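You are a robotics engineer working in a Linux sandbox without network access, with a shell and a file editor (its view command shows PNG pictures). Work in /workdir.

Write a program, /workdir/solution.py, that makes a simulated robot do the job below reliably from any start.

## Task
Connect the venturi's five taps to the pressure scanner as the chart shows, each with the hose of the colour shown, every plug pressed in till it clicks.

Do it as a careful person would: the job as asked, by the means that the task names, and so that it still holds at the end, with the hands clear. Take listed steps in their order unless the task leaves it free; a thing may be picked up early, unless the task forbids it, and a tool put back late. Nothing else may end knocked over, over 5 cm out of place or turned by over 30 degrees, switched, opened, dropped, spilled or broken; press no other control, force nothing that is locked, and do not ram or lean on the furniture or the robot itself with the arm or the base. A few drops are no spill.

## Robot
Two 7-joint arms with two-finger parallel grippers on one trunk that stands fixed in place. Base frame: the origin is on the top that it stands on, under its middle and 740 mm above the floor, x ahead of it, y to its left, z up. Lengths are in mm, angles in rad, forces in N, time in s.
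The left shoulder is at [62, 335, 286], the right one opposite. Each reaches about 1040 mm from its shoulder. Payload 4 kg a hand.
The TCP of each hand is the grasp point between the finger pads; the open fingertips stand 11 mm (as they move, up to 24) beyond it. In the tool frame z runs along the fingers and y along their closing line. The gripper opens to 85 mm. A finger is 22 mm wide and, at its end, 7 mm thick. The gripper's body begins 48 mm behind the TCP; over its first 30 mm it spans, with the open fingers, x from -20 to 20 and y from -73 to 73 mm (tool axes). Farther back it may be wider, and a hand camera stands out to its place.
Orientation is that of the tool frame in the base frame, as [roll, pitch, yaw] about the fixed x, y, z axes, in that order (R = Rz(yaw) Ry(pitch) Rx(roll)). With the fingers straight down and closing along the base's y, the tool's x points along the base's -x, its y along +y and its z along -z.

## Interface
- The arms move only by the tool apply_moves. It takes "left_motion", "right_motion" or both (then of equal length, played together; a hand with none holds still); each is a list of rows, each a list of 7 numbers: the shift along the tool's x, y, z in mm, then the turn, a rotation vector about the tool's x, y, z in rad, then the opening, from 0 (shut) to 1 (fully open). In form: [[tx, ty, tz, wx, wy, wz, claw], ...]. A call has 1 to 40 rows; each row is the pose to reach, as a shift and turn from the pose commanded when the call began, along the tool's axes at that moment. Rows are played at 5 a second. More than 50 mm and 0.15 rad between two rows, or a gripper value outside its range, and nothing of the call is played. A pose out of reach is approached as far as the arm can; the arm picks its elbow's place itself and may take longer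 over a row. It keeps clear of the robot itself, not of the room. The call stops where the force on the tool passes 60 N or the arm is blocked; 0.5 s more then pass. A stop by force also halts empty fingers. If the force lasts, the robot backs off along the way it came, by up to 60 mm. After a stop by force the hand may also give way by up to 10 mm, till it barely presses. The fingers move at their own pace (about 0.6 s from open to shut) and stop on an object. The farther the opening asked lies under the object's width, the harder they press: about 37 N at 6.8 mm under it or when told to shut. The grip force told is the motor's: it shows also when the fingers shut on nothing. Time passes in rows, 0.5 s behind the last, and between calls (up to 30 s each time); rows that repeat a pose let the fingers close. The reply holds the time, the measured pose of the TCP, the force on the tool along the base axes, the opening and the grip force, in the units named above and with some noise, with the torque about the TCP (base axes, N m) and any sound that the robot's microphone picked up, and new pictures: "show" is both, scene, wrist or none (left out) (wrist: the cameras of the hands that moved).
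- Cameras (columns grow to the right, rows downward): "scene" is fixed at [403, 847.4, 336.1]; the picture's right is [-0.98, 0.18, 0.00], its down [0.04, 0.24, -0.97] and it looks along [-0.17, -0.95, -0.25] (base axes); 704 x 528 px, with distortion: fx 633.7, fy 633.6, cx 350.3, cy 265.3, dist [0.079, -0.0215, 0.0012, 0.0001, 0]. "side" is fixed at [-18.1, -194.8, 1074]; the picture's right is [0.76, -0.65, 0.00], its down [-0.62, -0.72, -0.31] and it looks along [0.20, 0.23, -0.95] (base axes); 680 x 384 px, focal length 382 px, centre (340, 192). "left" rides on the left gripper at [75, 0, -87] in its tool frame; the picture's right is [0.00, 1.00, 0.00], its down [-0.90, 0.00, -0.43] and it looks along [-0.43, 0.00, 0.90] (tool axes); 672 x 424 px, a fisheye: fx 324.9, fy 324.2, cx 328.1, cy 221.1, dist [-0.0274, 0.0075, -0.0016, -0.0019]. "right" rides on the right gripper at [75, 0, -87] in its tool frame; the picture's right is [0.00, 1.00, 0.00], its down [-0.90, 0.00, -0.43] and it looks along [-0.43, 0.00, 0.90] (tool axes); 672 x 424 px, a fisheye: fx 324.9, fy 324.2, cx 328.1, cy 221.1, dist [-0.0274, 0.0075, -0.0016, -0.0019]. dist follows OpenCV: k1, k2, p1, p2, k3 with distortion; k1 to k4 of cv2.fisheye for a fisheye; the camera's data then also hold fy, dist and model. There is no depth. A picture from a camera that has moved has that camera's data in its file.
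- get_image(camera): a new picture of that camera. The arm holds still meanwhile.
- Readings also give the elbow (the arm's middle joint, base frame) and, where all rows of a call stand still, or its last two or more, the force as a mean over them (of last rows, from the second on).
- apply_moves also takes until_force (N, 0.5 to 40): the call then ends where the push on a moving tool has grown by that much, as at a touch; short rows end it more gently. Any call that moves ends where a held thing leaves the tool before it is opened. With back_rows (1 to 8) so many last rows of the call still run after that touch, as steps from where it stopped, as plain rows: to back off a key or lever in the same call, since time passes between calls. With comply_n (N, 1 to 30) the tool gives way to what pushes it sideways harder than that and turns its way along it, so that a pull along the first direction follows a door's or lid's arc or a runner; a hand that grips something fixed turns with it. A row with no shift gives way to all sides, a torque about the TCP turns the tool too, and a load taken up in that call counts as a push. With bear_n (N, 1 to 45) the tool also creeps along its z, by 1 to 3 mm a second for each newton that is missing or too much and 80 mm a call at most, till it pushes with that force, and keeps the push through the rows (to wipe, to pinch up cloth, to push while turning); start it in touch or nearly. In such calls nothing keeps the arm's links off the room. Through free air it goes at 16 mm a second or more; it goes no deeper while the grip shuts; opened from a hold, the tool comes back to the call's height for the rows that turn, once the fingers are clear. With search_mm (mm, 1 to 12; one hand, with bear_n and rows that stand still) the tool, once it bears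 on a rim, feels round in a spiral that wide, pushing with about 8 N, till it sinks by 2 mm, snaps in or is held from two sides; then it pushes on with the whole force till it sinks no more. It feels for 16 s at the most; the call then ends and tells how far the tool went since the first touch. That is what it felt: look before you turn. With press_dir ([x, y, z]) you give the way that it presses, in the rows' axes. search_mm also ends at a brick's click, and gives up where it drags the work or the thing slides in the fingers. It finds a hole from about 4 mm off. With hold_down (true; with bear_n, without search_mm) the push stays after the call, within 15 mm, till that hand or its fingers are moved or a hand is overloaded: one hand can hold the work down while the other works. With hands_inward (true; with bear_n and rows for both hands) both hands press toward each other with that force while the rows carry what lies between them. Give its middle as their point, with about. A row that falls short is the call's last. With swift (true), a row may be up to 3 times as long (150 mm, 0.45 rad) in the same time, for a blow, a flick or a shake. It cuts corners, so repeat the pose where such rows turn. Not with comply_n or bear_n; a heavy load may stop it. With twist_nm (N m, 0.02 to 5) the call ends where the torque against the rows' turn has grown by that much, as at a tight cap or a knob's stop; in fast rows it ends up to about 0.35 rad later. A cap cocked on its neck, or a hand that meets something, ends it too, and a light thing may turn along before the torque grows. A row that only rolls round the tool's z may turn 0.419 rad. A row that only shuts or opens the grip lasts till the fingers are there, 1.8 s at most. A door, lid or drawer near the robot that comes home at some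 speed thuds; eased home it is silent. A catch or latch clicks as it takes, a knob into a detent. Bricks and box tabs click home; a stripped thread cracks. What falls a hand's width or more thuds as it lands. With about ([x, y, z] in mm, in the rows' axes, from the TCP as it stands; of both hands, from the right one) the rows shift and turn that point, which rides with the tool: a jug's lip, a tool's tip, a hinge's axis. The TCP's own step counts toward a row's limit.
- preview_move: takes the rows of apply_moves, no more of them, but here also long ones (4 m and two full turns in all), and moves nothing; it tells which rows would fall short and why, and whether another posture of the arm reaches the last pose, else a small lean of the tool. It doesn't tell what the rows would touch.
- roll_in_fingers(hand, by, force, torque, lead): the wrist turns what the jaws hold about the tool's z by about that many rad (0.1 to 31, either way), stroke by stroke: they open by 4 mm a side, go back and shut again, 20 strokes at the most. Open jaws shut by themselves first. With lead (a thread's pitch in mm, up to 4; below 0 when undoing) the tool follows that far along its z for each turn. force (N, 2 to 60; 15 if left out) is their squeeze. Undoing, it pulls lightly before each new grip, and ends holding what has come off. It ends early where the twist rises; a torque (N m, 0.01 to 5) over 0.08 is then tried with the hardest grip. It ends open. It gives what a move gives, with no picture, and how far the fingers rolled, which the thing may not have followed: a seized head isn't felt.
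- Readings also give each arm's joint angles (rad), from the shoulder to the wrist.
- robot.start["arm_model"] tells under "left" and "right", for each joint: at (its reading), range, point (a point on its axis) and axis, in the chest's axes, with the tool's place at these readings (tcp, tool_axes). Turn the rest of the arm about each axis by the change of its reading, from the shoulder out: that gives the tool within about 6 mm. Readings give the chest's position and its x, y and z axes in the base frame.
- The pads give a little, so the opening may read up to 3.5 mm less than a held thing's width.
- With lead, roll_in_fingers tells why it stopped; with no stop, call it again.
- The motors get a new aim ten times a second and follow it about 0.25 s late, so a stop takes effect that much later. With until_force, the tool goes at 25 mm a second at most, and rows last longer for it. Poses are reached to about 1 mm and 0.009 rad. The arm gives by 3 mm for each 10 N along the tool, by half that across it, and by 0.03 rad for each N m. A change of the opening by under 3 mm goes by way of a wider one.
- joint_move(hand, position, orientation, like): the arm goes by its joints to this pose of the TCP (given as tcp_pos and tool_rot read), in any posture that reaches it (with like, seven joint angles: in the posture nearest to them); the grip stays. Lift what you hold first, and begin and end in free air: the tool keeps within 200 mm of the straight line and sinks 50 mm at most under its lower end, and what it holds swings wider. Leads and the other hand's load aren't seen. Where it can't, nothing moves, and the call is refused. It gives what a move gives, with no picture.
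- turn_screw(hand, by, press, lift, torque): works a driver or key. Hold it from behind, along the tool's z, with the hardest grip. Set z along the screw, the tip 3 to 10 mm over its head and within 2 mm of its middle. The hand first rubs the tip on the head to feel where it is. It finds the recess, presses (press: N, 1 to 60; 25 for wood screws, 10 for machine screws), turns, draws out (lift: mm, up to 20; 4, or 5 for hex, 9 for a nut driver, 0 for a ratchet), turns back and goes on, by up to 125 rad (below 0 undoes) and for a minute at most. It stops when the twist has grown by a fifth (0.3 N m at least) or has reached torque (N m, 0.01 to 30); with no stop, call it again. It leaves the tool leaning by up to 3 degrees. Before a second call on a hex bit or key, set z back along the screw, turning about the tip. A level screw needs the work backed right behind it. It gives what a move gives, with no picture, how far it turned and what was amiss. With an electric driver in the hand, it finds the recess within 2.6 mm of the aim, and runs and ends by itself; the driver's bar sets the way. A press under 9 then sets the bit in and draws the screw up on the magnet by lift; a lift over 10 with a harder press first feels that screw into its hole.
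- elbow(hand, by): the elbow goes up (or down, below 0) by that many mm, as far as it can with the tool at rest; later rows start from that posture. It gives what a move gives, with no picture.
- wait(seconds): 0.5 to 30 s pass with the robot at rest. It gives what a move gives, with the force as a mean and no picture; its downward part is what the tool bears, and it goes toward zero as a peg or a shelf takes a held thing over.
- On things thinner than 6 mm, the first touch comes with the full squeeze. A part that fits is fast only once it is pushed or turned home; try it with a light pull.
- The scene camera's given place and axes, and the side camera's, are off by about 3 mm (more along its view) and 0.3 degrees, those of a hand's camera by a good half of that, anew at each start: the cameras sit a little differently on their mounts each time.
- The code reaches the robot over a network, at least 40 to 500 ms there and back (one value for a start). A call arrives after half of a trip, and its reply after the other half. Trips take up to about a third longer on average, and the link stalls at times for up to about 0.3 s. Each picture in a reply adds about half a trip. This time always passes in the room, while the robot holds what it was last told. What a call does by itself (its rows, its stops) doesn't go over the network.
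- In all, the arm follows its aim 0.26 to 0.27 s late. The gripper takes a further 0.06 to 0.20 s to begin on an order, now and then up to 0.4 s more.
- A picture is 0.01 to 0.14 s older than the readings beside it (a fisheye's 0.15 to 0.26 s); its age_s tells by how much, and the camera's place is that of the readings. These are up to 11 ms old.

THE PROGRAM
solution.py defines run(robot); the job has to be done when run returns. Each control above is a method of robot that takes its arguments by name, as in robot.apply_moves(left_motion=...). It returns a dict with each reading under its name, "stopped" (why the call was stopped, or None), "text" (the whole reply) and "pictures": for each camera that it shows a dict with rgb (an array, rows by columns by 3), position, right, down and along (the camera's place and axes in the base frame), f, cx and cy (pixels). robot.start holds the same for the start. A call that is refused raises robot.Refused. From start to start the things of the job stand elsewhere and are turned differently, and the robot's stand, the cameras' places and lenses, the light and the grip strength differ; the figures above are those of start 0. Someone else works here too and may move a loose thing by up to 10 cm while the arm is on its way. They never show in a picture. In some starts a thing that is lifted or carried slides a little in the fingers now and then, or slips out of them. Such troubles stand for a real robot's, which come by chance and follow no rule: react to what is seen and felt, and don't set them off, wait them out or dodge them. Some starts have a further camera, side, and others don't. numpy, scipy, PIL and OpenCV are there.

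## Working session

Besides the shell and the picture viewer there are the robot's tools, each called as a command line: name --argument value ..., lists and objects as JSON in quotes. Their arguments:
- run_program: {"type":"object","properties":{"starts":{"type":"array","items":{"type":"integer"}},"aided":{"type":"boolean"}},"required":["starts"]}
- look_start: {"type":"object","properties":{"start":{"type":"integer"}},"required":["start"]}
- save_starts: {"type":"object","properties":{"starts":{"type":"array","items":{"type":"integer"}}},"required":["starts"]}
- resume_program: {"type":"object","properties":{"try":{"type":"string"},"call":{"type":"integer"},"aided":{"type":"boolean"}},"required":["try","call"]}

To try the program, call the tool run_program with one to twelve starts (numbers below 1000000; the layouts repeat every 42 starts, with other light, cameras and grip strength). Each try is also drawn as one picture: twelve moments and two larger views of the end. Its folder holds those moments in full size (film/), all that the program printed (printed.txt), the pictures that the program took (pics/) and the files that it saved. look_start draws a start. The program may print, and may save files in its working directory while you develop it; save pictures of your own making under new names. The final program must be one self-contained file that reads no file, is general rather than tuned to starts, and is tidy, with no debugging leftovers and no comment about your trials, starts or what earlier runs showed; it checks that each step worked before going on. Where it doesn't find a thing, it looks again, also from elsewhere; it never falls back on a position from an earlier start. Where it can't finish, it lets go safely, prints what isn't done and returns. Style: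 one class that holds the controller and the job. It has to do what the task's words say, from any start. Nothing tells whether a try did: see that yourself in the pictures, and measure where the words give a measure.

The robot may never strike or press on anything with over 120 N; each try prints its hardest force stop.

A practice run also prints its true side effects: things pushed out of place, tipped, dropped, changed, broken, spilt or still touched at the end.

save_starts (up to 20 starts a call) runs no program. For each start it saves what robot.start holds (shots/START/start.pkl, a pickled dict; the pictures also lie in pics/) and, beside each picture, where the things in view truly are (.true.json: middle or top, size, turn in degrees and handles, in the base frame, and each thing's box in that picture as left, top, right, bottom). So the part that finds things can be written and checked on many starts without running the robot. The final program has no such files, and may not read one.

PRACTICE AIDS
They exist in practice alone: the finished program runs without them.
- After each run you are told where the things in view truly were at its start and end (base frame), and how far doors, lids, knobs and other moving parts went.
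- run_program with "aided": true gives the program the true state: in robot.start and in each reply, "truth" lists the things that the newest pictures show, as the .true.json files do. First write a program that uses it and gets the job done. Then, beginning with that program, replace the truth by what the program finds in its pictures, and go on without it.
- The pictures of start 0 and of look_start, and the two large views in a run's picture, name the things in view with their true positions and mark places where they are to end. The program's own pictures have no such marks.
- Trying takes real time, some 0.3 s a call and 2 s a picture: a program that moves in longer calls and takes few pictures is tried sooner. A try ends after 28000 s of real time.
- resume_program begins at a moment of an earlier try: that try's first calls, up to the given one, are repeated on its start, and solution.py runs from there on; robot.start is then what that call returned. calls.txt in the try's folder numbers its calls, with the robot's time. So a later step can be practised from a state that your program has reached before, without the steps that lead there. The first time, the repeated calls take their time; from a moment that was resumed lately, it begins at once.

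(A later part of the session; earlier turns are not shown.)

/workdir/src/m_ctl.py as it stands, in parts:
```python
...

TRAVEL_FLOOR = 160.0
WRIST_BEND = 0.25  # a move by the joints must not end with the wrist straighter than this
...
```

```bash
cd /workdir && cat src/d_rig.py src/e_grip.py src/f_see.py
```

```text
# ---------------------------------------------------------------- the sockets and the chart

SOCKET_PITCH, SOCKET_ROWS, SOCKET_HEIGHT = 55.0, 120.0, 50.0
CHART_SLOPE, CHART_PITCH, CHART_ROWS = np.radians(62), 67.2, (101.0, 215.0)
HUES = {"red": (0.80, 0.17, 0.16), "yellow": (0.93, 0.76, 0.14), "green": (0.17, 0.56, 0.27),
        "blue": (0.16, 0.32, 0.72), "white": (1.0, 1.0, 1.0)}


def saturation(rgb):
    return (rgb.max(-1) - rgb.min(-1)) / (rgb.max(-1) + 15)


def ring_mean(image, inner, outer, step):
    r = np.hypot(*np.mgrid[-26:27, -26:27]) * step
    kernel = np.clip((outer - r) / step + 0.5, 0, 1) - np.clip((inner - r) / step + 0.5, 0, 1)
    return cv2.filter2D(image, -1, (kernel / kernel.sum()).astype(np.float32))


def socket_likeness(view, grid, step):
    """How much each point of a level grid looks like a brass ring round a dark bore."""
    pixels = project(view, grid)
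    rgb = sample(view.rgb, pixels)
    brass = (rgb[..., :2].min(-1) - rgb[..., 2]).clip(0) / (rgb.max(-1) + 30)
    light = np.log(rgb[..., 0] + 30)
    ring = ring_mean(brass, 4.5, 7, step) - ring_mean(brass, 9, 12, step)
    bore = ring_mean(light, 3.8, 6, step) - ring_mean(light, -1, 3, step)
    seen = ring_mean(sample(view.open, pixels), -1, 11, step) > 0.99
    return np.sqrt(ring.clip(0) * bore.clip(0)) * seen


def row_points(x, y, z, yaw):
    """Five sockets, first to last, in a row that faces away from the heading yaw."""
    return np.array([x, y, z]) + np.outer(np.arange(-2, 3) * SOCKET_PITCH, heading(yaw - 90))


def find_rows(views):
    """The row of taps and the row of ports, each as x, y, z, yaw; None if they are not in view."""
    grid = level_grid(np.arange(40, 560), np.arange(-200, 560), SOCKET_HEIGHT)
    likeness = cv2.dilate(np.max([socket_likeness(v, grid, 1.0) for v in views], 0).clip(0, 0.2), np.ones((3, 3)))
    best = 0, None, None
    for yaw in np.arange(-45, 45.1, 0.75):
        offsets = np.vstack([row_points(*heading(yaw) * s * SOCKET_ROWS / 2, yaw) for s in (-1, 1)])
        total = sum(np.roll(likeness, -np.round(o[:2]).astype(int), (0, 1)) for o in offsets)
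        _, score, _, (column, row) = cv2.minMaxLoc(cv2.GaussianBlur(total, (0, 0), 1.5))
        if score > best[0]:
            best = score, grid[row, column], yaw
    score, middle, yaw = best
    if score < 1.5:
        return None
    view = views[-1]
    beside = [row_points(*middle + heading(yaw) * s * SOCKET_ROWS / 2 + heading(yaw + 90) * 20, yaw) for s in (-1, 1)]
    near, far = (np.median(sample(view.rgb, project(view, p))[:, 0]) for p in beside)
    yaw += 0 if far > near else 180
    return np.array([[*middle + heading(yaw) * s * SOCKET_ROWS / 2, yaw] for s in (-1, 1)])


def socket_pixel(view, socket):
    """Where a socket that is expected at a point shows in the picture; None if it is hidden or in glare."""
    span = np.arange(-40, 41) * 0.5
    likeness = socket_likeness(view, level_grid(socket[0] + span, socket[1] + span, socket[2]), 0.5)[26:55, 26:55]
    if likeness.max() < 0.12:
        return None
    offset = (np.array(ndimage.center_of_mass((likeness - 0.7 * likeness.max()).clip(0))) - 14) * 0.5
    return project(view, socket + [*offset, 0])


def adjust_rows(views, rows):
    """Fits both rows and the cameras' mounts to the pictures: rows, mount errors, and how often each socket agreed."""
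    def sockets(x):
        return np.vstack([row_points(*x[:4]), row_points(*x[4:8])])

    def misses(x):
        moved = [remount(v, x[8:].reshape(2, 6)[HANDS.index(v.hand)]) for v in views]
        return np.array([project(moved[i], sockets(x)[k]) - pixel for i, k, pixel in sightings])

    first = np.r_[rows.ravel(), np.zeros(12)]
    spread = np.r_[[50, 50, 0.6, 10] * 2, [1.5, 1.5, 2.5, 0.003, 0.003, 0.003] * 2]
    sightings = [(i, k, socket_pixel(v, s)) for i, v in enumerate(views) for k, s in enumerate(sockets(first))]
    sightings = [s for s in sightings if s[2] is not None]
    x = least_squares(lambda x: np.r_[misses(x).ravel() / 0.4, (x - first) / spread], first,
                      loss="soft_l1", x_scale=spread).x
    agreed = np.bincount([k for (_, k, _), m in zip(sightings, misses(x)) if length(m) < 1.2], minlength=10)
    return x[:8].reshape(2, 4), dict(zip(HANDS, x[8:].reshape(2, 6))), agreed


def chart_axes(yaw):
    """The chart's axes as columns: into the board, to its left, up along it."""
    return frame(heading(yaw) * np.cos(CHART_SLOPE) + UP * np.sin(CHART_SLOPE), heading(yaw))


def chart_box(foot, yaw, half_width=212.0):
    axes = chart_axes(yaw)
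    return foot + axes @ [50, 0, 150], axes, np.array([51.0, half_width, 153.0])


def chart_dots(yaw, outward=0.0, sideways=0.0):
    """The dots of the taps, then of the ports, from the middle of the chart's lower edge."""
    return np.array([(0, (2 - i) * CHART_PITCH + sideways, row + side * outward)
                     for row, side in zip(CHART_ROWS, (-1, 1)) for i in range(5)]) @ chart_axes(yaw).T


def name_colours(samples):
    """Shares the five colours out among five samples; None unless each is clearly its own."""
    apart = angle(samples[:, None], np.array([HUES[c] for c in COLOURS]))
    names = linear_sum_assignment(apart)[1]
    if (names != apart.argmin(1)).any() or apart.min(1).max() > 16 or samples.max(1).min() < 0.3 * samples.max():
        return None
    return [COLOURS[i] for i in names]


def read_chart(view):
    """The chart's foot, its heading and {colour: (tap, port)}; None if it can't be read in this picture."""
    ink = cv2.GaussianBlur(saturation(view.rgb).clip(0, 0.6) * view.open, (0, 0), 2)

    def best_of(xs, ys, yaws):
        feet = level_grid(xs, ys, 0).reshape(-1, 1, 3)
        found = []
        for yaw in yaws:
            on, *off = (sample(ink, project(view, feet + chart_dots(yaw, *o))) for o in ((0, 0), (9, 12), (9, -12)))
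            score = (on - np.maximum(*off)).sum(1)
            found.append((score.max(), *feet[score.argmax(), 0, :2], yaw))
        return max(found)[1:]

    x, y, yaw = best_of(np.arange(300, 620, 4), np.arange(-60, 460, 5), np.arange(-30, 31, 3.0))
    x, y, yaw = best_of(x + np.arange(-6, 7), y + np.arange(-6, 7), yaw + np.arange(-3, 3.1, 0.5))
    foot = np.array([x, y, 0])
    pixels = project(view, foot + chart_dots(yaw))
    taps, ports = map(name_colours, sample(cv2.GaussianBlur(view.rgb, (0, 0), 1.2), pixels).reshape(2, 5, 3))
    if taps is None or ports is None or sample(view.open, pixels).min() < 1:
        return None
    return foot, yaw, {c: (taps.index(c), ports.index(c)) for c in COLOURS}


def scanner_white(views, ports):
    """A camera's colour cast, from the scanner's white top between the ports."""
    pixels = [project(v, (ports[1:] + ports[:-1]) / 2) for v in views]
    seen = np.vstack([sample(v.rgb, p)[sample(v.open, p) == 1] for v, p in zip(views, pixels)])
    return np.median(seen / seen.mean(1, keepdims=True), 0)


# ---------------------------------------------------------------- plugs and grips
# A plug is a Record with the centre of its coloured body and its axis, which points to its tip.
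# A grip is the same, in the tool's frame.

BODY_HALF, BODY_RADIUS, STEM_END, FERRULE_END, STEM_RADIUS = 13.0, 8.0, 25.0, 21.0, 3.2
PICK_SLANT, AIR_SLANT = 42.0, 36.0
CARRY_HEIGHT = 180.0


def into_tool(plug, pose):
    return Record(centre=(plug.centre - pose[0]) @ pose[1], axis=plug.axis @ pose[1])


def out_of_tool(grip, pose):
    return Record(centre=pose[0] + pose[1] @ grip.centre, axis=pose[1] @ grip.axis)


def is_lying(plug):
    return abs(plug.axis[2]) < 0.7


def planned_grip(slant, lying):
    """The grip with the fingers at this angle to the plug, on the body's rear; a lying plug is held at their corner."""
    s, c = np.sin(np.radians(slant)), np.cos(np.radians(slant))
    axis, under = np.array([s, 0, c]), np.sign(s) * np.array([-c, 0, s])
    corners = np.array([[11.0, 0, 24], [-11.0, 0, 24]])
    along = (corners @ axis).max() + 6 - BODY_HALF if abs(slant) < 55 else (corners @ axis).mean()
    depth = (corners @ under).max() + 1 - BODY_RADIUS if lying else (corners @ under).min() + 2
    return Record(centre=along * axis + depth * under, axis=axis)


def grip_is_good(grip):
    """Whether a plug that is held like this can be pressed home without the fingers landing first."""
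    proud = grip.centre @ grip.axis + BODY_HALF - np.array([11, 0, 24]) @ grip.axis
    line = grip.centre + np.outer(np.arange(-12.5, 13), grip.axis)
    held = ((np.abs(line[:, 0]) < 11) & (line[:, 2] < 24)).sum()
    slant = np.degrees(np.arctan2(grip.axis[0], grip.axis[2]))
    return 24 < slant < 55 and proud > 1.5 and held > 5 and not getattr(grip, "jammed", False)


def holding_pose(centre, axis, lean, grip):
    """The tool pose that holds a plug there with this grip, the wrist leaning out of the plug's axis toward lean."""
    axes = frame(axis, lean) @ frame(grip.axis, -UP).T
    return centre - axes @ grip.centre, axes


def plug_spheres(plug):
    return np.array([[*plug.centre + s * plug.axis, r] for s, r in ((21, 4), (7, 9), (0, 9), (-7, 9), (-18, 4))])


def arch_spheres(tap, port):
    """Spheres along the arch that a connected hose makes."""
    t = np.linspace(0, np.pi, 15)[:, None]
    rise = 0.35 * np.sqrt(max(220 ** 2 - length(port - tap) ** 2, 0))
    return np.c_[(tap + port + (tap - port) * np.cos(t)) / 2 + (36 + rise * np.sin(t)) * UP, np.full(15, 4.0)]


def hanging_offset(grip):
    """About where the free plug hangs, in the frame of an upright tool with this grip."""
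    return np.array([-95.0 * np.sign(grip.axis[0]), 0.0, 195.0 - 35.0 * grip.axis[2]])


def hanging_spheres(place, axes, grip):
    """Spheres round the hose that hangs from hands at these poses."""
    behind = unit(apply(axes, -grip.axis) * [1, 1, 0])[..., None, :]
    centres = place[..., None, :] + behind * [[60], [90], [95]] - UP * [[20], [100], [180]]
    return np.concatenate([centres, np.full(centres.shape[:-1] + (1,), 50.0)], -1)


def standoff(pose, distance):
    """Where a hand waits before it takes a hanging plug."""
    place, axes = pose
    return place + distance * (unit(axes[..., 0] * [1, 1, 0]) + 0.3 * UP), axes


# ---------------------------------------------------------------- finding plugs in pictures

# Half of a plug's outline. Columns: along the axis, aside, toward the camera (if the rear face shows, if the front
# face shows), rounding, outward aside, outward along, and whether the inside is brass.
HALF_OUTLINE = np.array(
    [(s, 7.75, 0.5, 0.5, 0, 1, 0, 0) for s in (-8, -3, 2, 6, 8, 9.5, 11)]
    + [(11.8, 4.3, 4.9, -4.9, 1.2, 0.1, 1, 0), (11.8, 5.7, 3.2, -3.2, 1.2, 0.25, 0.97, 0),
       (11.8, 6.5, 1.2, -1.2, 1.2, 0.75, 0.65, 0), (-10.8, 4.6, -2.7, 2.7, 2.2, 0.3, -0.95, 0),
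       (-10.8, 4.9, -1, 1, 2.2, 0.8, -0.6, 0)]
    + [(13, a, 6.7, 2.6, 0, 0, 1 - 2 * brass, brass) for a in (0.6, 1.8) for brass in (0, 1)]
    + [(-13, a, 3.4, 5.9, 0, 0, 2 * brass - 1, brass) for a in (0.8, 2.2) for brass in (0, 1)]
    + [(s, 2.95, 0, 0, 0, 1, 0, 1) for s in (17.5, 19, 20.5, 22)]
    + [(22.9, 0.5, 0, 0, 2.4, 0.1, 1, 1), (22.8, 0.6, 0, 0, 2.4, 0.45, 0.9, 1), (22.6, 0.6, 0, 0, 2.4, 0.8, 0.6, 1),
       (-16.5, 3.6, 0, 0, 0, 1, 0, 1)])
OUTLINE = np.vstack([HALF_OUTLINE, HALF_OUTLINE * [1, -1, 1, 1, 1, -1, 1, 1]])
BRASS = (0.75, 0.56, 0.18)


def ramp(value, low, high):
    return np.clip((value - low) / (high - low), 0, 1).astype(np.float32)


def likeness_to(rgb, hue):
    """How much each pixel has this hue, from 0 to 1."""
    if np.ptp(hue) == 0:
        return ramp(saturation(rgb), 0.22, 0.1) * ramp(rgb[..., 1], 25, 60)
    chroma = (rgb - rgb.mean(-1, keepdims=True)) / (rgb.max(-1, keepdims=True) + 10)
    wanted = (hue - np.mean(hue)) / max(hue)
    return ramp((chroma @ unit(wanted) - 1.5 * length(across(chroma, unit(wanted)))) / length(wanted), 0.2, 0.65)


def layers_of(view, colour):
    return np.dstack([view.rgb, likeness_to(view.rgb, HUES[colour]), likeness_to(view.rgb, BRASS)])


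def bench_layers(view, colour):
    """Like layers_of, for a view from above, where white counts only if it is brighter than its surroundings."""
    layers = layers_of(view, colour)
    if colour == "white":
        blue = view.rgb[..., 2].clip(0, 255)
        layers[..., 3] *= ramp(blue / (cv2.medianBlur(blue.astype(np.uint8), 121) + 1.0), 1.06, 1.2)
    return layers


def outline(view, centres, axes):
    """Pixels on the outlines of plugs, and the steps in the picture that lead 1 mm outward from them."""
    centre, axis = centres[:, None], axes[:, None]
    sight = unit(view.place - centre)
    side = unit(np.cross(axis, sight))
    along, aside, from_rear, from_front, rounding, out_aside, out_along = OUTLINE.T[:7, :, None]
    toward = np.where(dot(sight, axis)[..., None] < 0, from_rear, from_front)
    outward = out_aside * side + out_along * unit(across(axis, sight))
    points = centre + along * axis + aside * side + toward * np.cross(side, axis) + rounding * outward
    pixels = project(view, points)
    return pixels, project(view, points + outward) - pixels


def edge_evidence(layers, pixels, steps):
    """How much each outline pixel looks like the edge of the plug's body or of its brass, judged a step each way."""
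    inner, outer = sample(layers, pixels - steps), sample(layers, pixels + steps)
    inside, outside = (np.where(OUTLINE[:, 7], x[..., 4], x[..., 3]) for x in (inner, outer))
    change = inner[..., :3] - outer[..., :3]
    contrast = (length(change) + 2 * np.ptp(change, axis=-1)) / (length(inner[..., :3] + outer[..., :3]) + 60)
    return inside * (1 - 0.5 * outside) * contrast / (contrast + 0.08)


def hose_behind(view, layers, centre, axis):
    """1 if the hose leaves a plug at its rear and not at its tip, -1 if it is the other way round."""
    aside = np.outer(np.arange(-6, 7), unit(np.cross(axis, view.place - centre)))
    rear, tip = (sample(layers, project(view, centre + s * axis + aside))[:, 3].max() for s in (-31, 31))
    return rear - tip


def refine_plug(views, layers, plug, prior):
    """Moves a plug till its outline lies on the edges in the pictures.

    The prior is a plug with basis (two directions across its axis, then the axis, as rows) and spread (in mm along
    these three, then in rad toward the first two).
    """
    def posed(x):
        return prior.centre + x[:, :3] @ prior.basis, apply(turn(np.cross(prior.axis, x[:, 3:] @ prior.basis[:2])), prior.axis)

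    tilt = unit(across(plug.axis, prior.axis)) * np.radians(angle(plug.axis, prior.axis))
    x = np.r_[prior.basis @ (plug.centre - prior.centre), prior.basis[:2] @ tilt]
    shares = np.linspace(-1, 1, 25)[:, None]
    for reach in (3.0, 2.2, 1.5, 1.0, 0.7, 0.7):
        rows, misses, weights, scores = [], [], [], []
        for view, layer in zip(views, layers):
            pixels, steps = outline(view, *posed(x + 1e-3 * np.eye(6, 5, -1)))
            normals, scale = unit(steps[0]), length(steps[0]).mean()
            offsets = shares * max(reach * scale, 1.5)
            line = pixels[0] + offsets[..., None] * normals
            evidence = edge_evidence(layer, line, normals * max(0.7 * scale, 1.5))
            change = sample(view.rgb, line + 0.8 * normals) - sample(view.rgb, line - 0.8 * normals)
            strength = (length(change) + 2 * np.ptp(change, axis=-1)) ** 2 * ndimage.maximum_filter1d(evidence, 7, 0)
            best = (strength ** 0.3 * evidence * (1 - 0.5 * shares ** 2)).argmax(0)
            peak = strength ** 2 * (np.abs(offsets - offsets[best, 0]) < 1.5) + 1e-9
            misses.append((peak * offsets).sum(0) / peak.sum(0))
            rows.append(dot(pixels[1:] - pixels[0], normals).T / 1e-3)
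            weights.append(evidence.max(0) ** 2)
            scores.append(evidence[12].mean())
        rows, misses, weights = np.vstack(rows), np.hstack(misses), np.hstack(weights)
        step = np.zeros(5)
        for _ in range(4):
            trust = 3 * weights / (1 + ((misses - rows @ step) / reach) ** 2)
            step = np.linalg.solve((rows.T * trust) @ rows + np.diag(prior.spread ** -2.0),
                                   rows.T @ (trust * misses) - x / prior.spread ** 2)
        x = x + step
    centre, axis = posed(x[None])
    tails = [hose_behind(view, layer, centre[0], axis[0]) for view, layer in zip(views, layers)]
    return Record(centre=centre[0], axis=axis[0], score=np.mean(scores) + 0.1 * np.mean(tails))


def prior_for(plug, across_first, spread):
    return Record(centre=plug.centre, axis=plug.axis, basis=frame(plug.axis, across_first).T, spread=np.array(spread))


def likely_plugs(views, layers, centres, axes, count):
    """Of all centres, each with all axes, the few that look most like a plug and lie apart."""
    blurred = [cv2.blur(layer[..., 3], (5, 5)) for layer in layers]
    centres = centres[np.mean([sample(b, project(v, centres)) for v, b in zip(views, blurred)], 0) > 0.45]
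    if not len(centres):
        return []
    centres, axes = centres.repeat(len(axes), 0), np.tile(axes, (len(centres), 1))
    line = centres[:, None] + np.array([-8, 8, -17, 19, 22])[:, None] * axes[:, None]
    spine = sum(sample(layer[..., 3:], project(v, line)) for v, layer in zip(views, layers))
    keep = np.argsort(-spine[:, :2, 0].min(1) * (0.5 + spine[:, 2:, 1].sum(1)))[:6000]
    centres, axes, scores = centres[keep], axes[keep], 0
    for view, layer in zip(views, layers):
        pixels, steps = outline(view, centres, axes)
        scores = scores + edge_evidence(layer, pixels, 2 * steps).mean(1)
    found = []
    while len(found) < count and scores.max() > 0:
        k = scores.argmax()
        found.append(Record(centre=centres[k], axis=axes[k]))
        scores[(length(centres - centres[k]) < 12) & (axes @ axes[k] > 0)] = 0
    return found


def best_plug(plugs, least=0.42):
    return max((p for p in plugs if p.score > least), key=lambda p: p.score, default=None)


def lying_plugs(view, colour):
    """The hose's plugs that are seen lying on the bench."""
    layers = [bench_layers(view, colour)]
    grid = level_grid(np.arange(-100, 720, 2.5), np.arange(-520, 520, 2.5), BODY_RADIUS).reshape(-1, 3)
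    grid = grid[(sample(view.open, project(view, grid)) == 1) & (angle(view.place - grid, UP) < 45)]
    guesses = likely_plugs([view], layers, grid, heading(np.arange(0, 360, 12.0)), 6)
    plugs = [refine_plug([view], layers, g, prior_for(g, UP, [0.5, 5, 5, 0.02, 0.3])) for g in guesses]
    found = []
    while len(found) < 2 and best_plug(plugs):
        found.append(best_plug(plugs))
        plugs = [p for p in plugs if length(p.centre - found[-1].centre) > 15]
    return found


def standing_plugs(view, colour, sockets):
    """The hose's plugs that are seen standing in these sockets."""
    likeness = likeness_to(view.rgb, HUES[colour])
    return [Record(centre=s + BODY_HALF * UP, axis=-UP, score=1.0) for s in sockets if socket_pixel(view, s) is None
            and sample(likeness, project(view, s + 8 * UP + 5 * heading(np.arange(0, 360, 45.0)))).mean() > 0.5]


def plug_near(view, colour, plug):
    """A closer fit of a plug that lies about where it was seen."""
    views, layers = [view], [bench_layers(view, colour)]
    span = np.arange(-16, 17, 2.0)
    centres = level_grid(span, span, 0).reshape(-1, 3) + plug.centre
    axes = apply(turn(np.outer(np.arange(-0.4, 0.41, 0.1), UP)), plug.axis)
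    return best_plug(refine_plug(views, layers, g, prior_for(g, UP, [1, 5, 5, 0.03, 0.3]))
                     for g in likely_plugs(views, layers, centres, axes, 1))


def hanging_plug(view, colour, guess, reach):
    """The plug that hangs within reach (mm) of the guess."""
    views, layers, eye = [view], [layers_of(view, colour)], view.place
    sight, distance = frame(guess.centre - eye, UP), length(guess.centre - eye)
    span = np.arange(-reach, reach + 1, 2.5)
    depths = np.exp(np.arange(-reach, reach + 1, 0.06 * distance) / distance)
    centres = eye + (depths[:, None, None, None] * level_grid(span, span, distance)).reshape(-1, 3) @ sight.T
    axes = unit(guess.axis + np.outer([-0.3, -0.15, 0, 0.15, 0.3], sight[:, 1]))
    return best_plug(refine_plug(views, layers, g, prior_for(g, sight[:, 2], [30, 10, 10, 0.2, 0.3]))
                     for g in likely_plugs(views, layers, centres, axes, 4))


def held_plug(view, colour, guess):
    """The grip that a hand has on its plug, seen by its own camera."""
    views, layers, pose = [view], [layers_of(view, colour)], view.tools[view.hand]
    expected, sideways = out_of_tool(guess, pose), pose[1][:, 1]
    span = np.arange(-15, 16, 1.5)
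    centres = expected.centre + level_grid(span, span, 0).reshape(-1, 3) @ frame(sideways, expected.axis).T
    axes = apply(turn(np.outer(np.arange(-0.4, 0.41, 0.1), sideways)), expected.axis)
    prior = prior_for(expected, sideways, [0.7, 5, 8, 0.02, 0.3])
    plug = best_plug(refine_plug(views, layers, g, prior) for g in [expected] + likely_plugs(views, layers, centres, axes, 1))
    return plug and Record(**vars(into_tool(plug, pose)), score=plug.score)


def hose_points(view, middle):
    """Points of the bench top round the middle on which a hose or a plug lies."""
    span = np.arange(-70, 71)
    grid = level_grid(middle[0] + span, middle[1] + span, middle[2])
    pixels = project(view, grid)
    rgb, seen = sample(view.rgb, pixels), sample(view.open, pixels) == 1
    relative = cv2.GaussianBlur(rgb / np.median(rgb[seen], 0), (0, 0), 1)
    return grid[seen & ((np.ptp(relative, axis=-1) > 0.25) | (relative[..., 2] > 1.2))]


def finger_room(view, plug):
    """The opening with which the fingers fit between a plug and its neighbours, and a cost for a tight fit."""
    if not is_lying(plug):
        return 32.0, 0.0
    local = (hose_points(view, plug.centre) - plug.centre) @ frame(UP, plug.axis)
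    beside = np.abs(local[(local[:, 0] > -24) & (local[:, 0] < 14), 1])
    free = beside[beside > 12.5].min(initial=50.0)
    return np.clip(2 * (free - 11), 25, 40), 20 * shortfall(free - 8, 20)
```

```bash
cd /workdir && cat src/n_plan.py devtail.py t5.py build.sh brief.sh
```

```text
    # ------------------------------------------------ planning

    def strain(self, hand, q, width):
        """The cost of postures near a joint's end, a straight wrist or an obstacle; infinite where they won't do."""
        room, gap = joint_room(self.arms[hand], q), self.clearance(hand, q, width)
        cost = 4 * (shortfall(room, 0.45) + shortfall(gap, 25) + shortfall(np.abs(q[:, 5]), 2 * WRIST_BEND))
        return np.where((room < 0.08) | (gap < 2), np.inf, cost)

    def rehearse(self, hand, q, goal, steps, width=20.0):
        """Follows straight moves from postures q to goal poses: the postures (n, steps, 7) and each move's cost."""
        arm = self.arms[hand]
        start = forward(arm, q)[:2]
        trail, cost = [], np.zeros(len(q))
        for share in np.linspace(0, 1, steps + 1)[1:]:
            before = q
            q = follow(arm, q, *between(start, goal, share - 0.5 / steps), rounds=1)[0]
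            q, miss = follow(arm, q, *between(start, goal, share))
            smooth = (miss < 2) & (np.abs(q - before).max(1) < 0.8)
            cost = np.maximum(cost, np.where(smooth, self.strain(hand, q, width), np.inf))
            trail.append(q)
        return np.stack(trail, 1), cost

    def crowding(self, spheres, colour):
        """The cost of hands for coming near the plugs and the arch of a connected hose."""
        plugs = np.vstack([plug_spheres(Record(centre=s + BODY_HALF * UP, axis=-UP)) for s in self.sockets[colour]])
        return (8 * shortfall(sphere_gaps(spheres, plugs).min(-1), 10)
                + 2 * shortfall(sphere_gaps(spheres, arch_spheres(*self.sockets[colour])).min(-1), 15))

    def seatings(self, hand, socket, grip):
        """The ways in which a hand can bring a plug down into a socket."""
        leans = np.arange(0, 360, 15.0)
        place, axes = holding_pose(socket + BODY_HALF * UP, -UP, heading(leans), grip)
        q, owner = postures(self.arms[hand], place, axes, (-35, 0, 35))
        raised = place[owner] + (CARRY_HEIGHT - BODY_HALF - socket[2]) * UP, axes[owner]
        trail, cost = self.rehearse(hand, q, raised, 2)
        cost = np.maximum(cost, self.strain(hand, q, 30.0))
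        good = np.isfinite(cost)
        return Record(lean=leans[owner][good], raised=trail[good, -1], cost=cost[good],
                      spheres=arm_spheres(self.arms[hand], q[good], 30.0))

    def choose_order(self):
        """The order of the hoses that leaves the hands the most room beside those already connected."""
        table = {}
        for colour, ends in self.sockets.items():
            for pair in (ends, ends[::-1]):
                ways = [self.seatings(h, s, planned_grip(PICK_SLANT, True)) for h, s in zip(HANDS, pair)]
                keep = [cheapest_of_each(w.lean, w.cost) for w in ways]
                left, right = (w.spheres[k] for w, k in zip(ways, keep))
                if not len(left) or not len(right):
                    continue
                base = (ways[0].cost[keep[0], None] + ways[1].cost[keep[1]]
                        + 20 * shortfall([sphere_gaps(right, a).min(1) for a in left], 50))
                extra = {c: self.crowding(left, c)[:, None] + self.crowding(right, c) for c in COLOURS if c != colour}
                for before in itertools.chain(*(itertools.combinations(extra, n) for n in range(5))):
                    key = colour, frozenset(before)
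                    table[key] = min(table.get(key, 1e3), (base + sum(extra[c] for c in before)).min())
        return min(itertools.permutations(COLOURS),
                   key=lambda order: sum(table.get((c, frozenset(order[:i])), 1e3) ** 2 for i, c in enumerate(order)))

    def carries(self, hand, socket, grip, meeting):
        """The moves from each meeting pose to a socket, rehearsed backward."""
        ways = self.seatings(hand, socket, grip)
        cost = ways.cost + sum(self.crowding(ways.spheres, c) for c in self.done)
        best = cheapest_of_each(ways.lean + np.sign(ways.raised[:, 5]), cost)[:12]
        way, pose = (a.ravel() for a in np.meshgrid(best, np.arange(len(meeting[0]))))
        swing = (bearing(meeting[1][pose, :, 0]) - ways.lean[way] + 180) % 360 - 180
        way, pose, swing = (a[np.abs(swing) < 110] for a in (way, pose, swing))
        trail, moving = self.rehearse(hand, ways.raised[way], (meeting[0][pose], meeting[1][pose]), 6)
        total = cost[way] + moving + (swing / 120) ** 2
        good = np.isfinite(total)
        return Record(pose=pose[good], lean=ways.lean[way][good], swing=swing[good], cost=total[good],
                      trail=np.concatenate([ways.raised[way, None], trail], 1)[good])

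    def stays(self, hand, meeting):
        """Like carries, for a hand that only comes to the meeting poses."""
        q, pose = postures(self.arms[hand], *meeting, (0,))
        cost = self.strain(hand, q, 30.0)
        good = np.isfinite(cost)
        return Record(pose=pose[good], lean=np.zeros(good.sum()), swing=np.zeros(good.sum()), cost=cost[good],
                      trail=q[good, None].repeat(7, 1))

    def plan_meeting(self, colour, holder):
        """Where the free hand takes the hanging plug and how both go on from there."""
        taker, grip = OTHER[holder], planned_grip(AIR_SLANT, False)
        spots = np.array([[x, y, CARRY_HEIGHT] for x, y in ((240, -110), (330, -140), (400, -90), (300, -40),
                                                            (220, 20), (340, 60), (280, 170))])
        spot, yaw = (a.ravel() for a in np.meshgrid(np.arange(len(spots)), np.arange(0, 360, 24.0)))
        upright = frame(-UP, heading(yaw))
        poses = {holder: (spots[spot] - upright @ hanging_offset(self.held[holder]), upright),
                 taker: holding_pose(spots[spot], -UP, heading(yaw), grip)}
        over_rig = sum(box_distance(p * [1, 1, 0], self.rig_box) < 40 for p in (poses[holder][0], spots[spot]))
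        dislike = 0.7 * over_rig + self.random.uniform(0, min(self.setbacks, 3), len(spot))
        plans = []
        for first, second in itertools.permutations(self.sockets[colour]):
            if grip_is_good(self.held[holder]):
                a = self.carries(holder, first, self.held[holder], poses[holder])
                b = self.carries(taker, second, grip, poses[taker])
            else:
                a, b = self.stays(holder, poses[holder]), self.stays(taker, poses[taker])
            backed = standoff((poses[taker][0][b.pose], poses[taker][1][b.pose]), 110)
            waiting, extra = self.rehearse(taker, b.trail[:, -1], backed, 2, 60.0)
            own = [a.cost + dislike[a.pose] + 0.15 * length(a.trail[:, -1] - self.joints(holder)),
                   b.cost + extra + 0.05 * length(waiting[:, -1] - self.joints(taker))]
            i, j = np.nonzero(spot[a.pose][:, None] == spot[b.pose])
            chord = (poses[taker][0][b.pose[j]] - poses[holder][0][a.pose[i]]) * [1, 1, 0]
            facing = angle(chord, heading(yaw[b.pose[j]]))
            cost = own[0][i] + own[1][j] + np.where(facing < 100, ((facing - 45) / 45) ** 2, np.inf)
            if grip_is_good(self.held[holder]):
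                veer = (bearing(chord) - bearing(second - first) + 180) % 360 - 180
                cost += (veer / 90) ** 2 + ((a.swing[i] + b.swing[j] - 2 * veer) / 100) ** 2
                for way, k, toward in ((a, i, second - first), (b, j, first - second)):
                    cost += 20 * shortfall(angle(heading(way.lean[k]), toward), 100)
            for k in np.argsort(cost)[:500]:
                if not cost[k] < min([p.cost for p in plans], default=np.inf):
                    break
                mine = arm_spheres(self.arms[holder], a.trail[i[k], [0, 1, 2, 3, 4, 5, 6, 6]], 20.0)
                theirs = arm_spheres(self.arms[taker], np.vstack([b.trail[j[k]], waiting[j[k], -1]]), 40.0)
                gap = min(sphere_gaps(m, t).min() for m, t in zip(mine, theirs))
                if gap > 20:
                    plans.append(Record(cost=cost[k] + 10 * shortfall(gap, 70), socket={holder: first, taker: second},
                                        lean={holder: a.lean[i[k]], taker: b.lean[j[k]]}, yaw=yaw[b.pose[j[k]]],
                                        start={holder: a.trail[i[k], -1:], taker: waiting[j[k], -1:]},
                                        spot=spots[spot[b.pose[j[k]]]]))
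        if not plans:
            raise RuntimeError("no way to bring both hands to the sockets")
        return min(plans, key=lambda p: p.cost)

    def plan_carry(self, meeting):
        """The leans, near those of the meeting's plan, with which both hands can go from here to their sockets."""
        ways = {}
        for hand in HANDS:
            change = np.arange(-45, 46, 7.5)
            leans, socket = meeting.lean[hand] + change, meeting.socket[hand]
            place, axes = holding_pose(socket + BODY_HALF * UP, -UP, heading(leans), self.held[hand])
            raised = place + (CARRY_HEIGHT - BODY_HALF - socket[2]) * UP, axes
            over, carrying = self.rehearse(hand, self.joints(hand).repeat(len(leans), 0), raised, 6)
            down, seating = self.rehearse(hand, over[:, -1], (place, axes), 2, 30.0)
            spheres = np.stack([arm_spheres(self.arms[hand], q, 30.0) for q in np.hstack([over, down])])
            cost = carrying + seating + (change / 40) ** 2 + sum(self.crowding(spheres[:, -1], c) for c in self.done)
            ways[hand] = [Record(lean=leans[k], cost=cost[k], spheres=spheres[k]) for k in np.argsort(cost)[:6]]
        plans = []
        for left, right in itertools.product(*ways.values()):
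            gap = min(sphere_gaps(a, b).min() for a, b in zip(left.spheres, right.spheres))
            if gap > 10 and np.isfinite(left.cost + right.cost):
                plans.append((left.cost + right.cost + 10 * shortfall(gap, 70), left.lean, right.lean))
        return dict(zip(HANDS, min(plans)[1:])) if plans else None

    def plan_pick(self, plugs):
        """The best way for either hand to take one of the plugs from where it lies or stands."""
        plans = []
        for plug, hand in itertools.product(plugs, HANDS):
            lying = is_lying(plug)
            ways = [(planned_grip(slant, lying), lean) for slant in (PICK_SLANT, 49, 66, 90, -90, -114)
                    for lean in ([UP] if lying else heading(np.arange(0, 360, 30.0)))]
            place, axes = map(np.array, zip(*(holding_pose(plug.centre, plug.axis, lean, g) for g, lean in ways)))
            q, way = postures(self.arms[hand], place, axes)
            if not len(q):
                continue
            trail, cost = self.rehearse(hand, q, (place[way] + 280 * UP, axes[way]), 4, plug.opening)
            spheres = arm_spheres(self.arms[hand], q, plug.opening)
            cost += (self.strain(hand, q, plug.opening) + plug.cost + 0.1 * length(q - self.joints(hand))
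                     + sum(self.crowding(spheres, c) for c in self.done)
                     + np.array([abs(angle(g.axis, UP) - PICK_SLANT) / 4 if grip_is_good(g) else 6 for g, _ in ways])[way]
                     + 20 * shortfall(self.room_gaps(spheres[:, :12]).min(1) + 3, 5)
                     + np.where((spheres[:, 12:, 2] - spheres[:, 12:, 3]).min(1) < 5, np.inf, 0))
            for k in set(way[np.isfinite(cost)]):
                mine = (way == k) & np.isfinite(cost)
                plans.append(Record(plug=plug, hand=hand, grip=ways[k][0], lean=ways[k][1],
                                    above=trail[mine, 1], costs=cost[mine]))
        return min(plans, key=lambda p: p.costs.min(), default=None)


# ======== DEV
import pickle, sys, time, traceback
np.set_printoptions(precision=2, suppress=True, linewidth=200)
def true_plugs(truth, colour):
    hose = [t for t in truth if t['name'] == colour + ' pressure hose']
    out = []
    for t in truth:
        if t['name'] == colour + ' hose plug' and not any(length(p.raw - t['centre']) < 5 for p in out):
            c = np.array(t['centre'], float)
            if not hose: continue
            k = np.array(hose[0]['corners'], float); k = k[np.abs(length(k - c) - 26).argmin()]
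            a = unit(c - k)
            out.append(Record(centre=c - 6 * a, axis=a, raw=c, d=length(k - c), tilt=t.get('tilt'), yaw=t.get('yaw')))
    return out
def nearest_true(views, colour, centre, reach):
    ps = [p for p in true_plugs(sum((v.truth for v in views), []), colour) if length(p.centre - centre) < reach]
    return min(ps, key=lambda p: length(p.centre - centre), default=None)
def fmt(x):
    if isinstance(x, Record): return '{' + ' '.join(f'{k}={fmt(v)}' for k, v in vars(x).items() if k not in ('rgb','open','given','tools','dist','focal','truth','above','start','depth','place','axes','cache') and not (k=='centre' and hasattr(x,'rgb'))) + '}'
    if isinstance(x, dict): return '{' + ' '.join(f'{k}:{fmt(v)}' for k, v in x.items()) + '}'
    if isinstance(x, (list, tuple)): return '[' + ' '.join(map(fmt, x)) + ']'
    if isinstance(x, (float, np.floating)): return f'{x:.2f}'
    return str(x).replace('\n', '')
def traced(name, f, method):
    def g(*a, **k):
        t = time.process_time()
        if method and name in ('pick', 'take_other_end', 'plug_in', 'press_in', 'withdraw', 'set_down', 'inspect', 'let_go'): print('>>', name, fmt(a[1:]))
        r = f(*a, **k)
        if r is not None or not method: print('  =', name, fmt(a[method:])[:260], '->', fmt(r)[:500], f'({time.process_time() - t:.1f}s)')
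        if not method and SAVE:
            strip = lambda x: ('view', x.n) if hasattr(x, 'rgb') else [strip(y) for y in x] if isinstance(x, list) else x
            with open('vision.pkl', 'ab') as o: pickle.dump((name, [strip(x) for x in a], r), o)
        return r
    return g
for _n in ('lying_plugs', 'plug_near', 'hanging_plug', 'held_plug', 'finger_room', 'read_chart', 'find_rows', 'adjust_rows', 'standing_plugs'):
    if _n in globals(): globals()[_n] = traced(_n, globals()[_n], 0)
for _n in ('pick', 'take_other_end', 'plug_in', 'press_in', 'withdraw', 'set_down', 'inspect', 'let_go', 'plan_pick', 'plan_meeting', 'plan_carry', 'choose_order', 'height_of'):
    if hasattr(HoseJob, _n): setattr(HoseJob, _n, traced(_n, getattr(HoseJob, _n), 1))
_call, _make_view = HoseJob.call, make_view
def call(self, name, **kw):
    if self.reading['clock'] - self.robot.start['clock'] > SIM_CAP or time.time() - T0 > REAL_CAP: raise SystemError('cap')
    try: r = _call(self, name, **kw)
    except self.robot.Refused as e:
        print('REFUSED', name, e, *([self.joints(kw['hand'])[0].tolist(), np.round(kw['like'], 3).tolist(), self.joints(OTHER[kw['hand']])[0].tolist(), kw['hand']] if 'like' in kw else [])); raise
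    R = self.reading
    hs = [h for h in HANDS if h + '_motion' in kw or kw.get('hand') == h]
    extra = [l[:200] for l in R['text'].split('\n') if l and not l.startswith(('left_', 'right_', 'chest', 'clock', 'truth', 'left joints', 'right joints', 'stopped'))]
    self.count = getattr(self, 'count', 0) + 1
    print(f"#{self.count} {R['clock']:.0f}s", name[:5], *[f"{h[0]} {self.pose(h)[0].round(1)} F{np.round(R[h + '_force'])} w{R[h + '_grip_width']:.1f}" for h in hs], {k: v for k, v in kw.items() if k in ('until_force', 'bear_n')} or '', 'STOP ' + r[:160] if r else '', extra or '')
    return r
HoseJob.call = call
T0 = time.time()
def look(self, hand):
    reply = self.robot.get_image(camera=hand)
    self.listen(reply)
    self.count = getattr(self, 'count', 0) + 1
    args = (reply["pictures"][hand], hand, self.mount_error[hand], self.white[hand], {h: (*self.pose(h), self.width(h)) for h in HANDS}, self.body(OTHER[hand]))
    v = make_view(*args); v.truth = reply.get('truth', []); v.n = self.count
    if SAVE: pickle.dump((args, v.truth), open(f'v{v.n:04d}.pkl', 'wb'))
    return v
HoseJob.look = look
SAVE = True
SIM_CAP, REAL_CAP = 1100, 3000
def run(robot):
    sys.stdout = open('log.txt', 'w', buffering=1)
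    job = HoseJob(robot)
    try: job.run()
    except Exception: traceback.print_exc(file=sys.stdout)
    print('END', job.done, job.latched, job.reading['clock'], round(time.time() - T0))
import sys
exec(open('solution.py').read())
from mock import *
SAVE=False
i=int(sys.argv[1])
m=Mock(globals(),i); j=HoseJob(m); m.start['text']=m.r['text']=''; m.start['stopped']=m.r['stopped']=None
c=[t for t in m.start['truth'] if t['name']=='hose chart'][0]
foot=np.array(c['centre'])*[1,1,0]-96.5*heading(c['yaw']+90)
rows=np.array([[205,160,50.7,0],[325,160,49.2,0.]])
read_chart=lambda v:(foot,c['yaw']+90,dict(zip(COLOURS,[(0,1),(1,3),(2,0),(3,4),(4,2)])))
find_rows=lambda v:rows
adjust_rows=lambda v,r:(rows,j.mount_error,np.full(10,5))
scanner_white=lambda v,p:np.ones(3)
finger_room=lambda v,p:(38,0)
hanging_plug=lambda v,c,g,r:Record(centre=g.centre,axis=-UP)
held_plug=lambda v,c,g:g
lying_plugs=lambda v,c:[Record(centre=p.centre,axis=p.axis,score=1) for p in true_plugs(v.truth,c)]
plug_near=lambda v,c,p:p
socket_pixel=lambda *a:None
_am=m.apply_moves
def am(**k):
    r=dict(_am(**k)); r['text']='heard: snap' if k.get('until_force')==14 else ''; return r
m.apply_moves=am
j.run()
#!/bin/bash
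# build.sh [truth|dev|final]
cd /workdir
cat src/*.py > solution.py
case "$1" in
 truth) echo "USE_TRUTH=True" >> solution.py; cat devtail.py >> solution.py;;
 dev) echo "USE_TRUTH=False" >> solution.py; cat devtail.py >> solution.py;;
esac
python3 -c "import solution" && wc -l solution.py
#!/bin/bash
# one line per step
python3 - "$@" <<'PY'
import sys,re
for d in sys.argv[1:]:
    t='0s';out=[];n='#0'
    for l in open(d+'/log.txt'):
        m=re.match(r'(#\d+) (\d+s)',l)
        if m:
            n,t=m.groups()
            for s in re.findall(r"heard: ([^']*)",l): out.append('<'+s[:30]+'>')
            if 'bear_n' in l: out.append('search')
            if 'STOP' in l and 'as was asked' not in l and 'bear_n' not in l: out.append('['+n+l[l.index('STOP')+4:][:110].strip()+']')
        elif l.startswith('>>'):
            w=l.split(); a=' '.join(w[2:]).strip('[]')
            out.append(('\n ' if w[1]=='pick' else '')+f"{w[1].split('_')[0]}({a if w[1]=='pick' else a.split(' ')[-1][:1]}){n}@{t}")
        elif 'plan_meeting' in l: out.append('c='+re.search(r'cost=([\d.]+)',l)[1])
        elif not l.startswith('  ='): out.append('!!'+l.strip()[:150])
    print(d,' '.join(out))
PY
```

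```bash
cd /workdir && sed -i 's/^TRAVEL_FLOOR = 160.0$/TRAVEL_FLOOR, HANGING_FLOOR = 160.0, 260.0/' src/m_ctl.py && ./build.sh dev && for n in 0 5; do (mkdir -p tmp/m$n; timeout 500 python3 t5.py $n > tmp/m$n/log.txt 2>&1 ) & done; wait; ./brief.sh tmp/m0 tmp/m5
```

```text
1498 solution.py
tmp/m0 
 pick(red)#29@39s take(l)#46@54s c=0.42 plug(r)#60@65s let(l)#60@65s take(r)#64@65s c=3.20 plug(r)#78@75s press(l)#81@75s <snap> press(r)#85@75s <snap> withdraw()#91@75s 
 pick(white)#93@75s take(l)#111@93s c=0.77 plug(w)#127@109s press(l)#130@109s <snap> press(r)#134@109s <snap> withdraw()#140@109s 
 pick(yellow)#142@109s take(r)#158@122s c=0.40 plug(y)#172@131s let(r)#172@131s take(l)#176@131s c=2.20 plug(y)#190@141s press(l)#193@141s <snap> press(r)#197@141s <snap> withdraw()#203@141s 
 pick(green)#205@141s take(r)#219@150s c=0.23 plug(g)#232@156s let(r)#232@156s take(l)#236@156s c=1.08 plug(g)#252@169s press(l)#255@169s <snap> press(r)#259@169s <snap> withdraw()#265@169s 
 pick(blue)#267@169s take(l)#283@184s c=3.59 plug(b)#298@195s press(l)#301@195s <snap> press(r)#305@195s <snap> withdraw()#311@195s inspect()#313@195s
tmp/m5 
 pick(white)#31@45s take(l)#46@54s c=0.48 plug(w)#61@66s press(l)#64@66s <snap> press(r)#68@66s <snap> withdraw()#74@66s 
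 pick(red)#76@66s take(l)#96@86s c=4.67 plug(r)#113@104s press(l)#116@104s <snap> press(r)#120@104s <snap> withdraw()#126@104s 
 pick(yellow)#128@104s take(r)#142@113s c=2.06 plug(y)#154@118s press(l)#157@118s <snap> press(r)#161@118s <snap> withdraw()#167@118s 
 pick(green)#169@118s take(l)#188@141s c=0.90 plug(g)#203@151s press(l)#206@151s <snap> press(r)#210@151s <snap> withdraw()#216@151s 
 pick(blue)#218@151s take(r)#234@164s c=1.09 plug(b)#249@177s let(r)#249@177s take(l)#253@177s c=2.12 plug(b)#266@183s press(l)#269@183s <snap> press(r)#273@183s <snap> withdraw()#279@183s inspect()#281@183s
```

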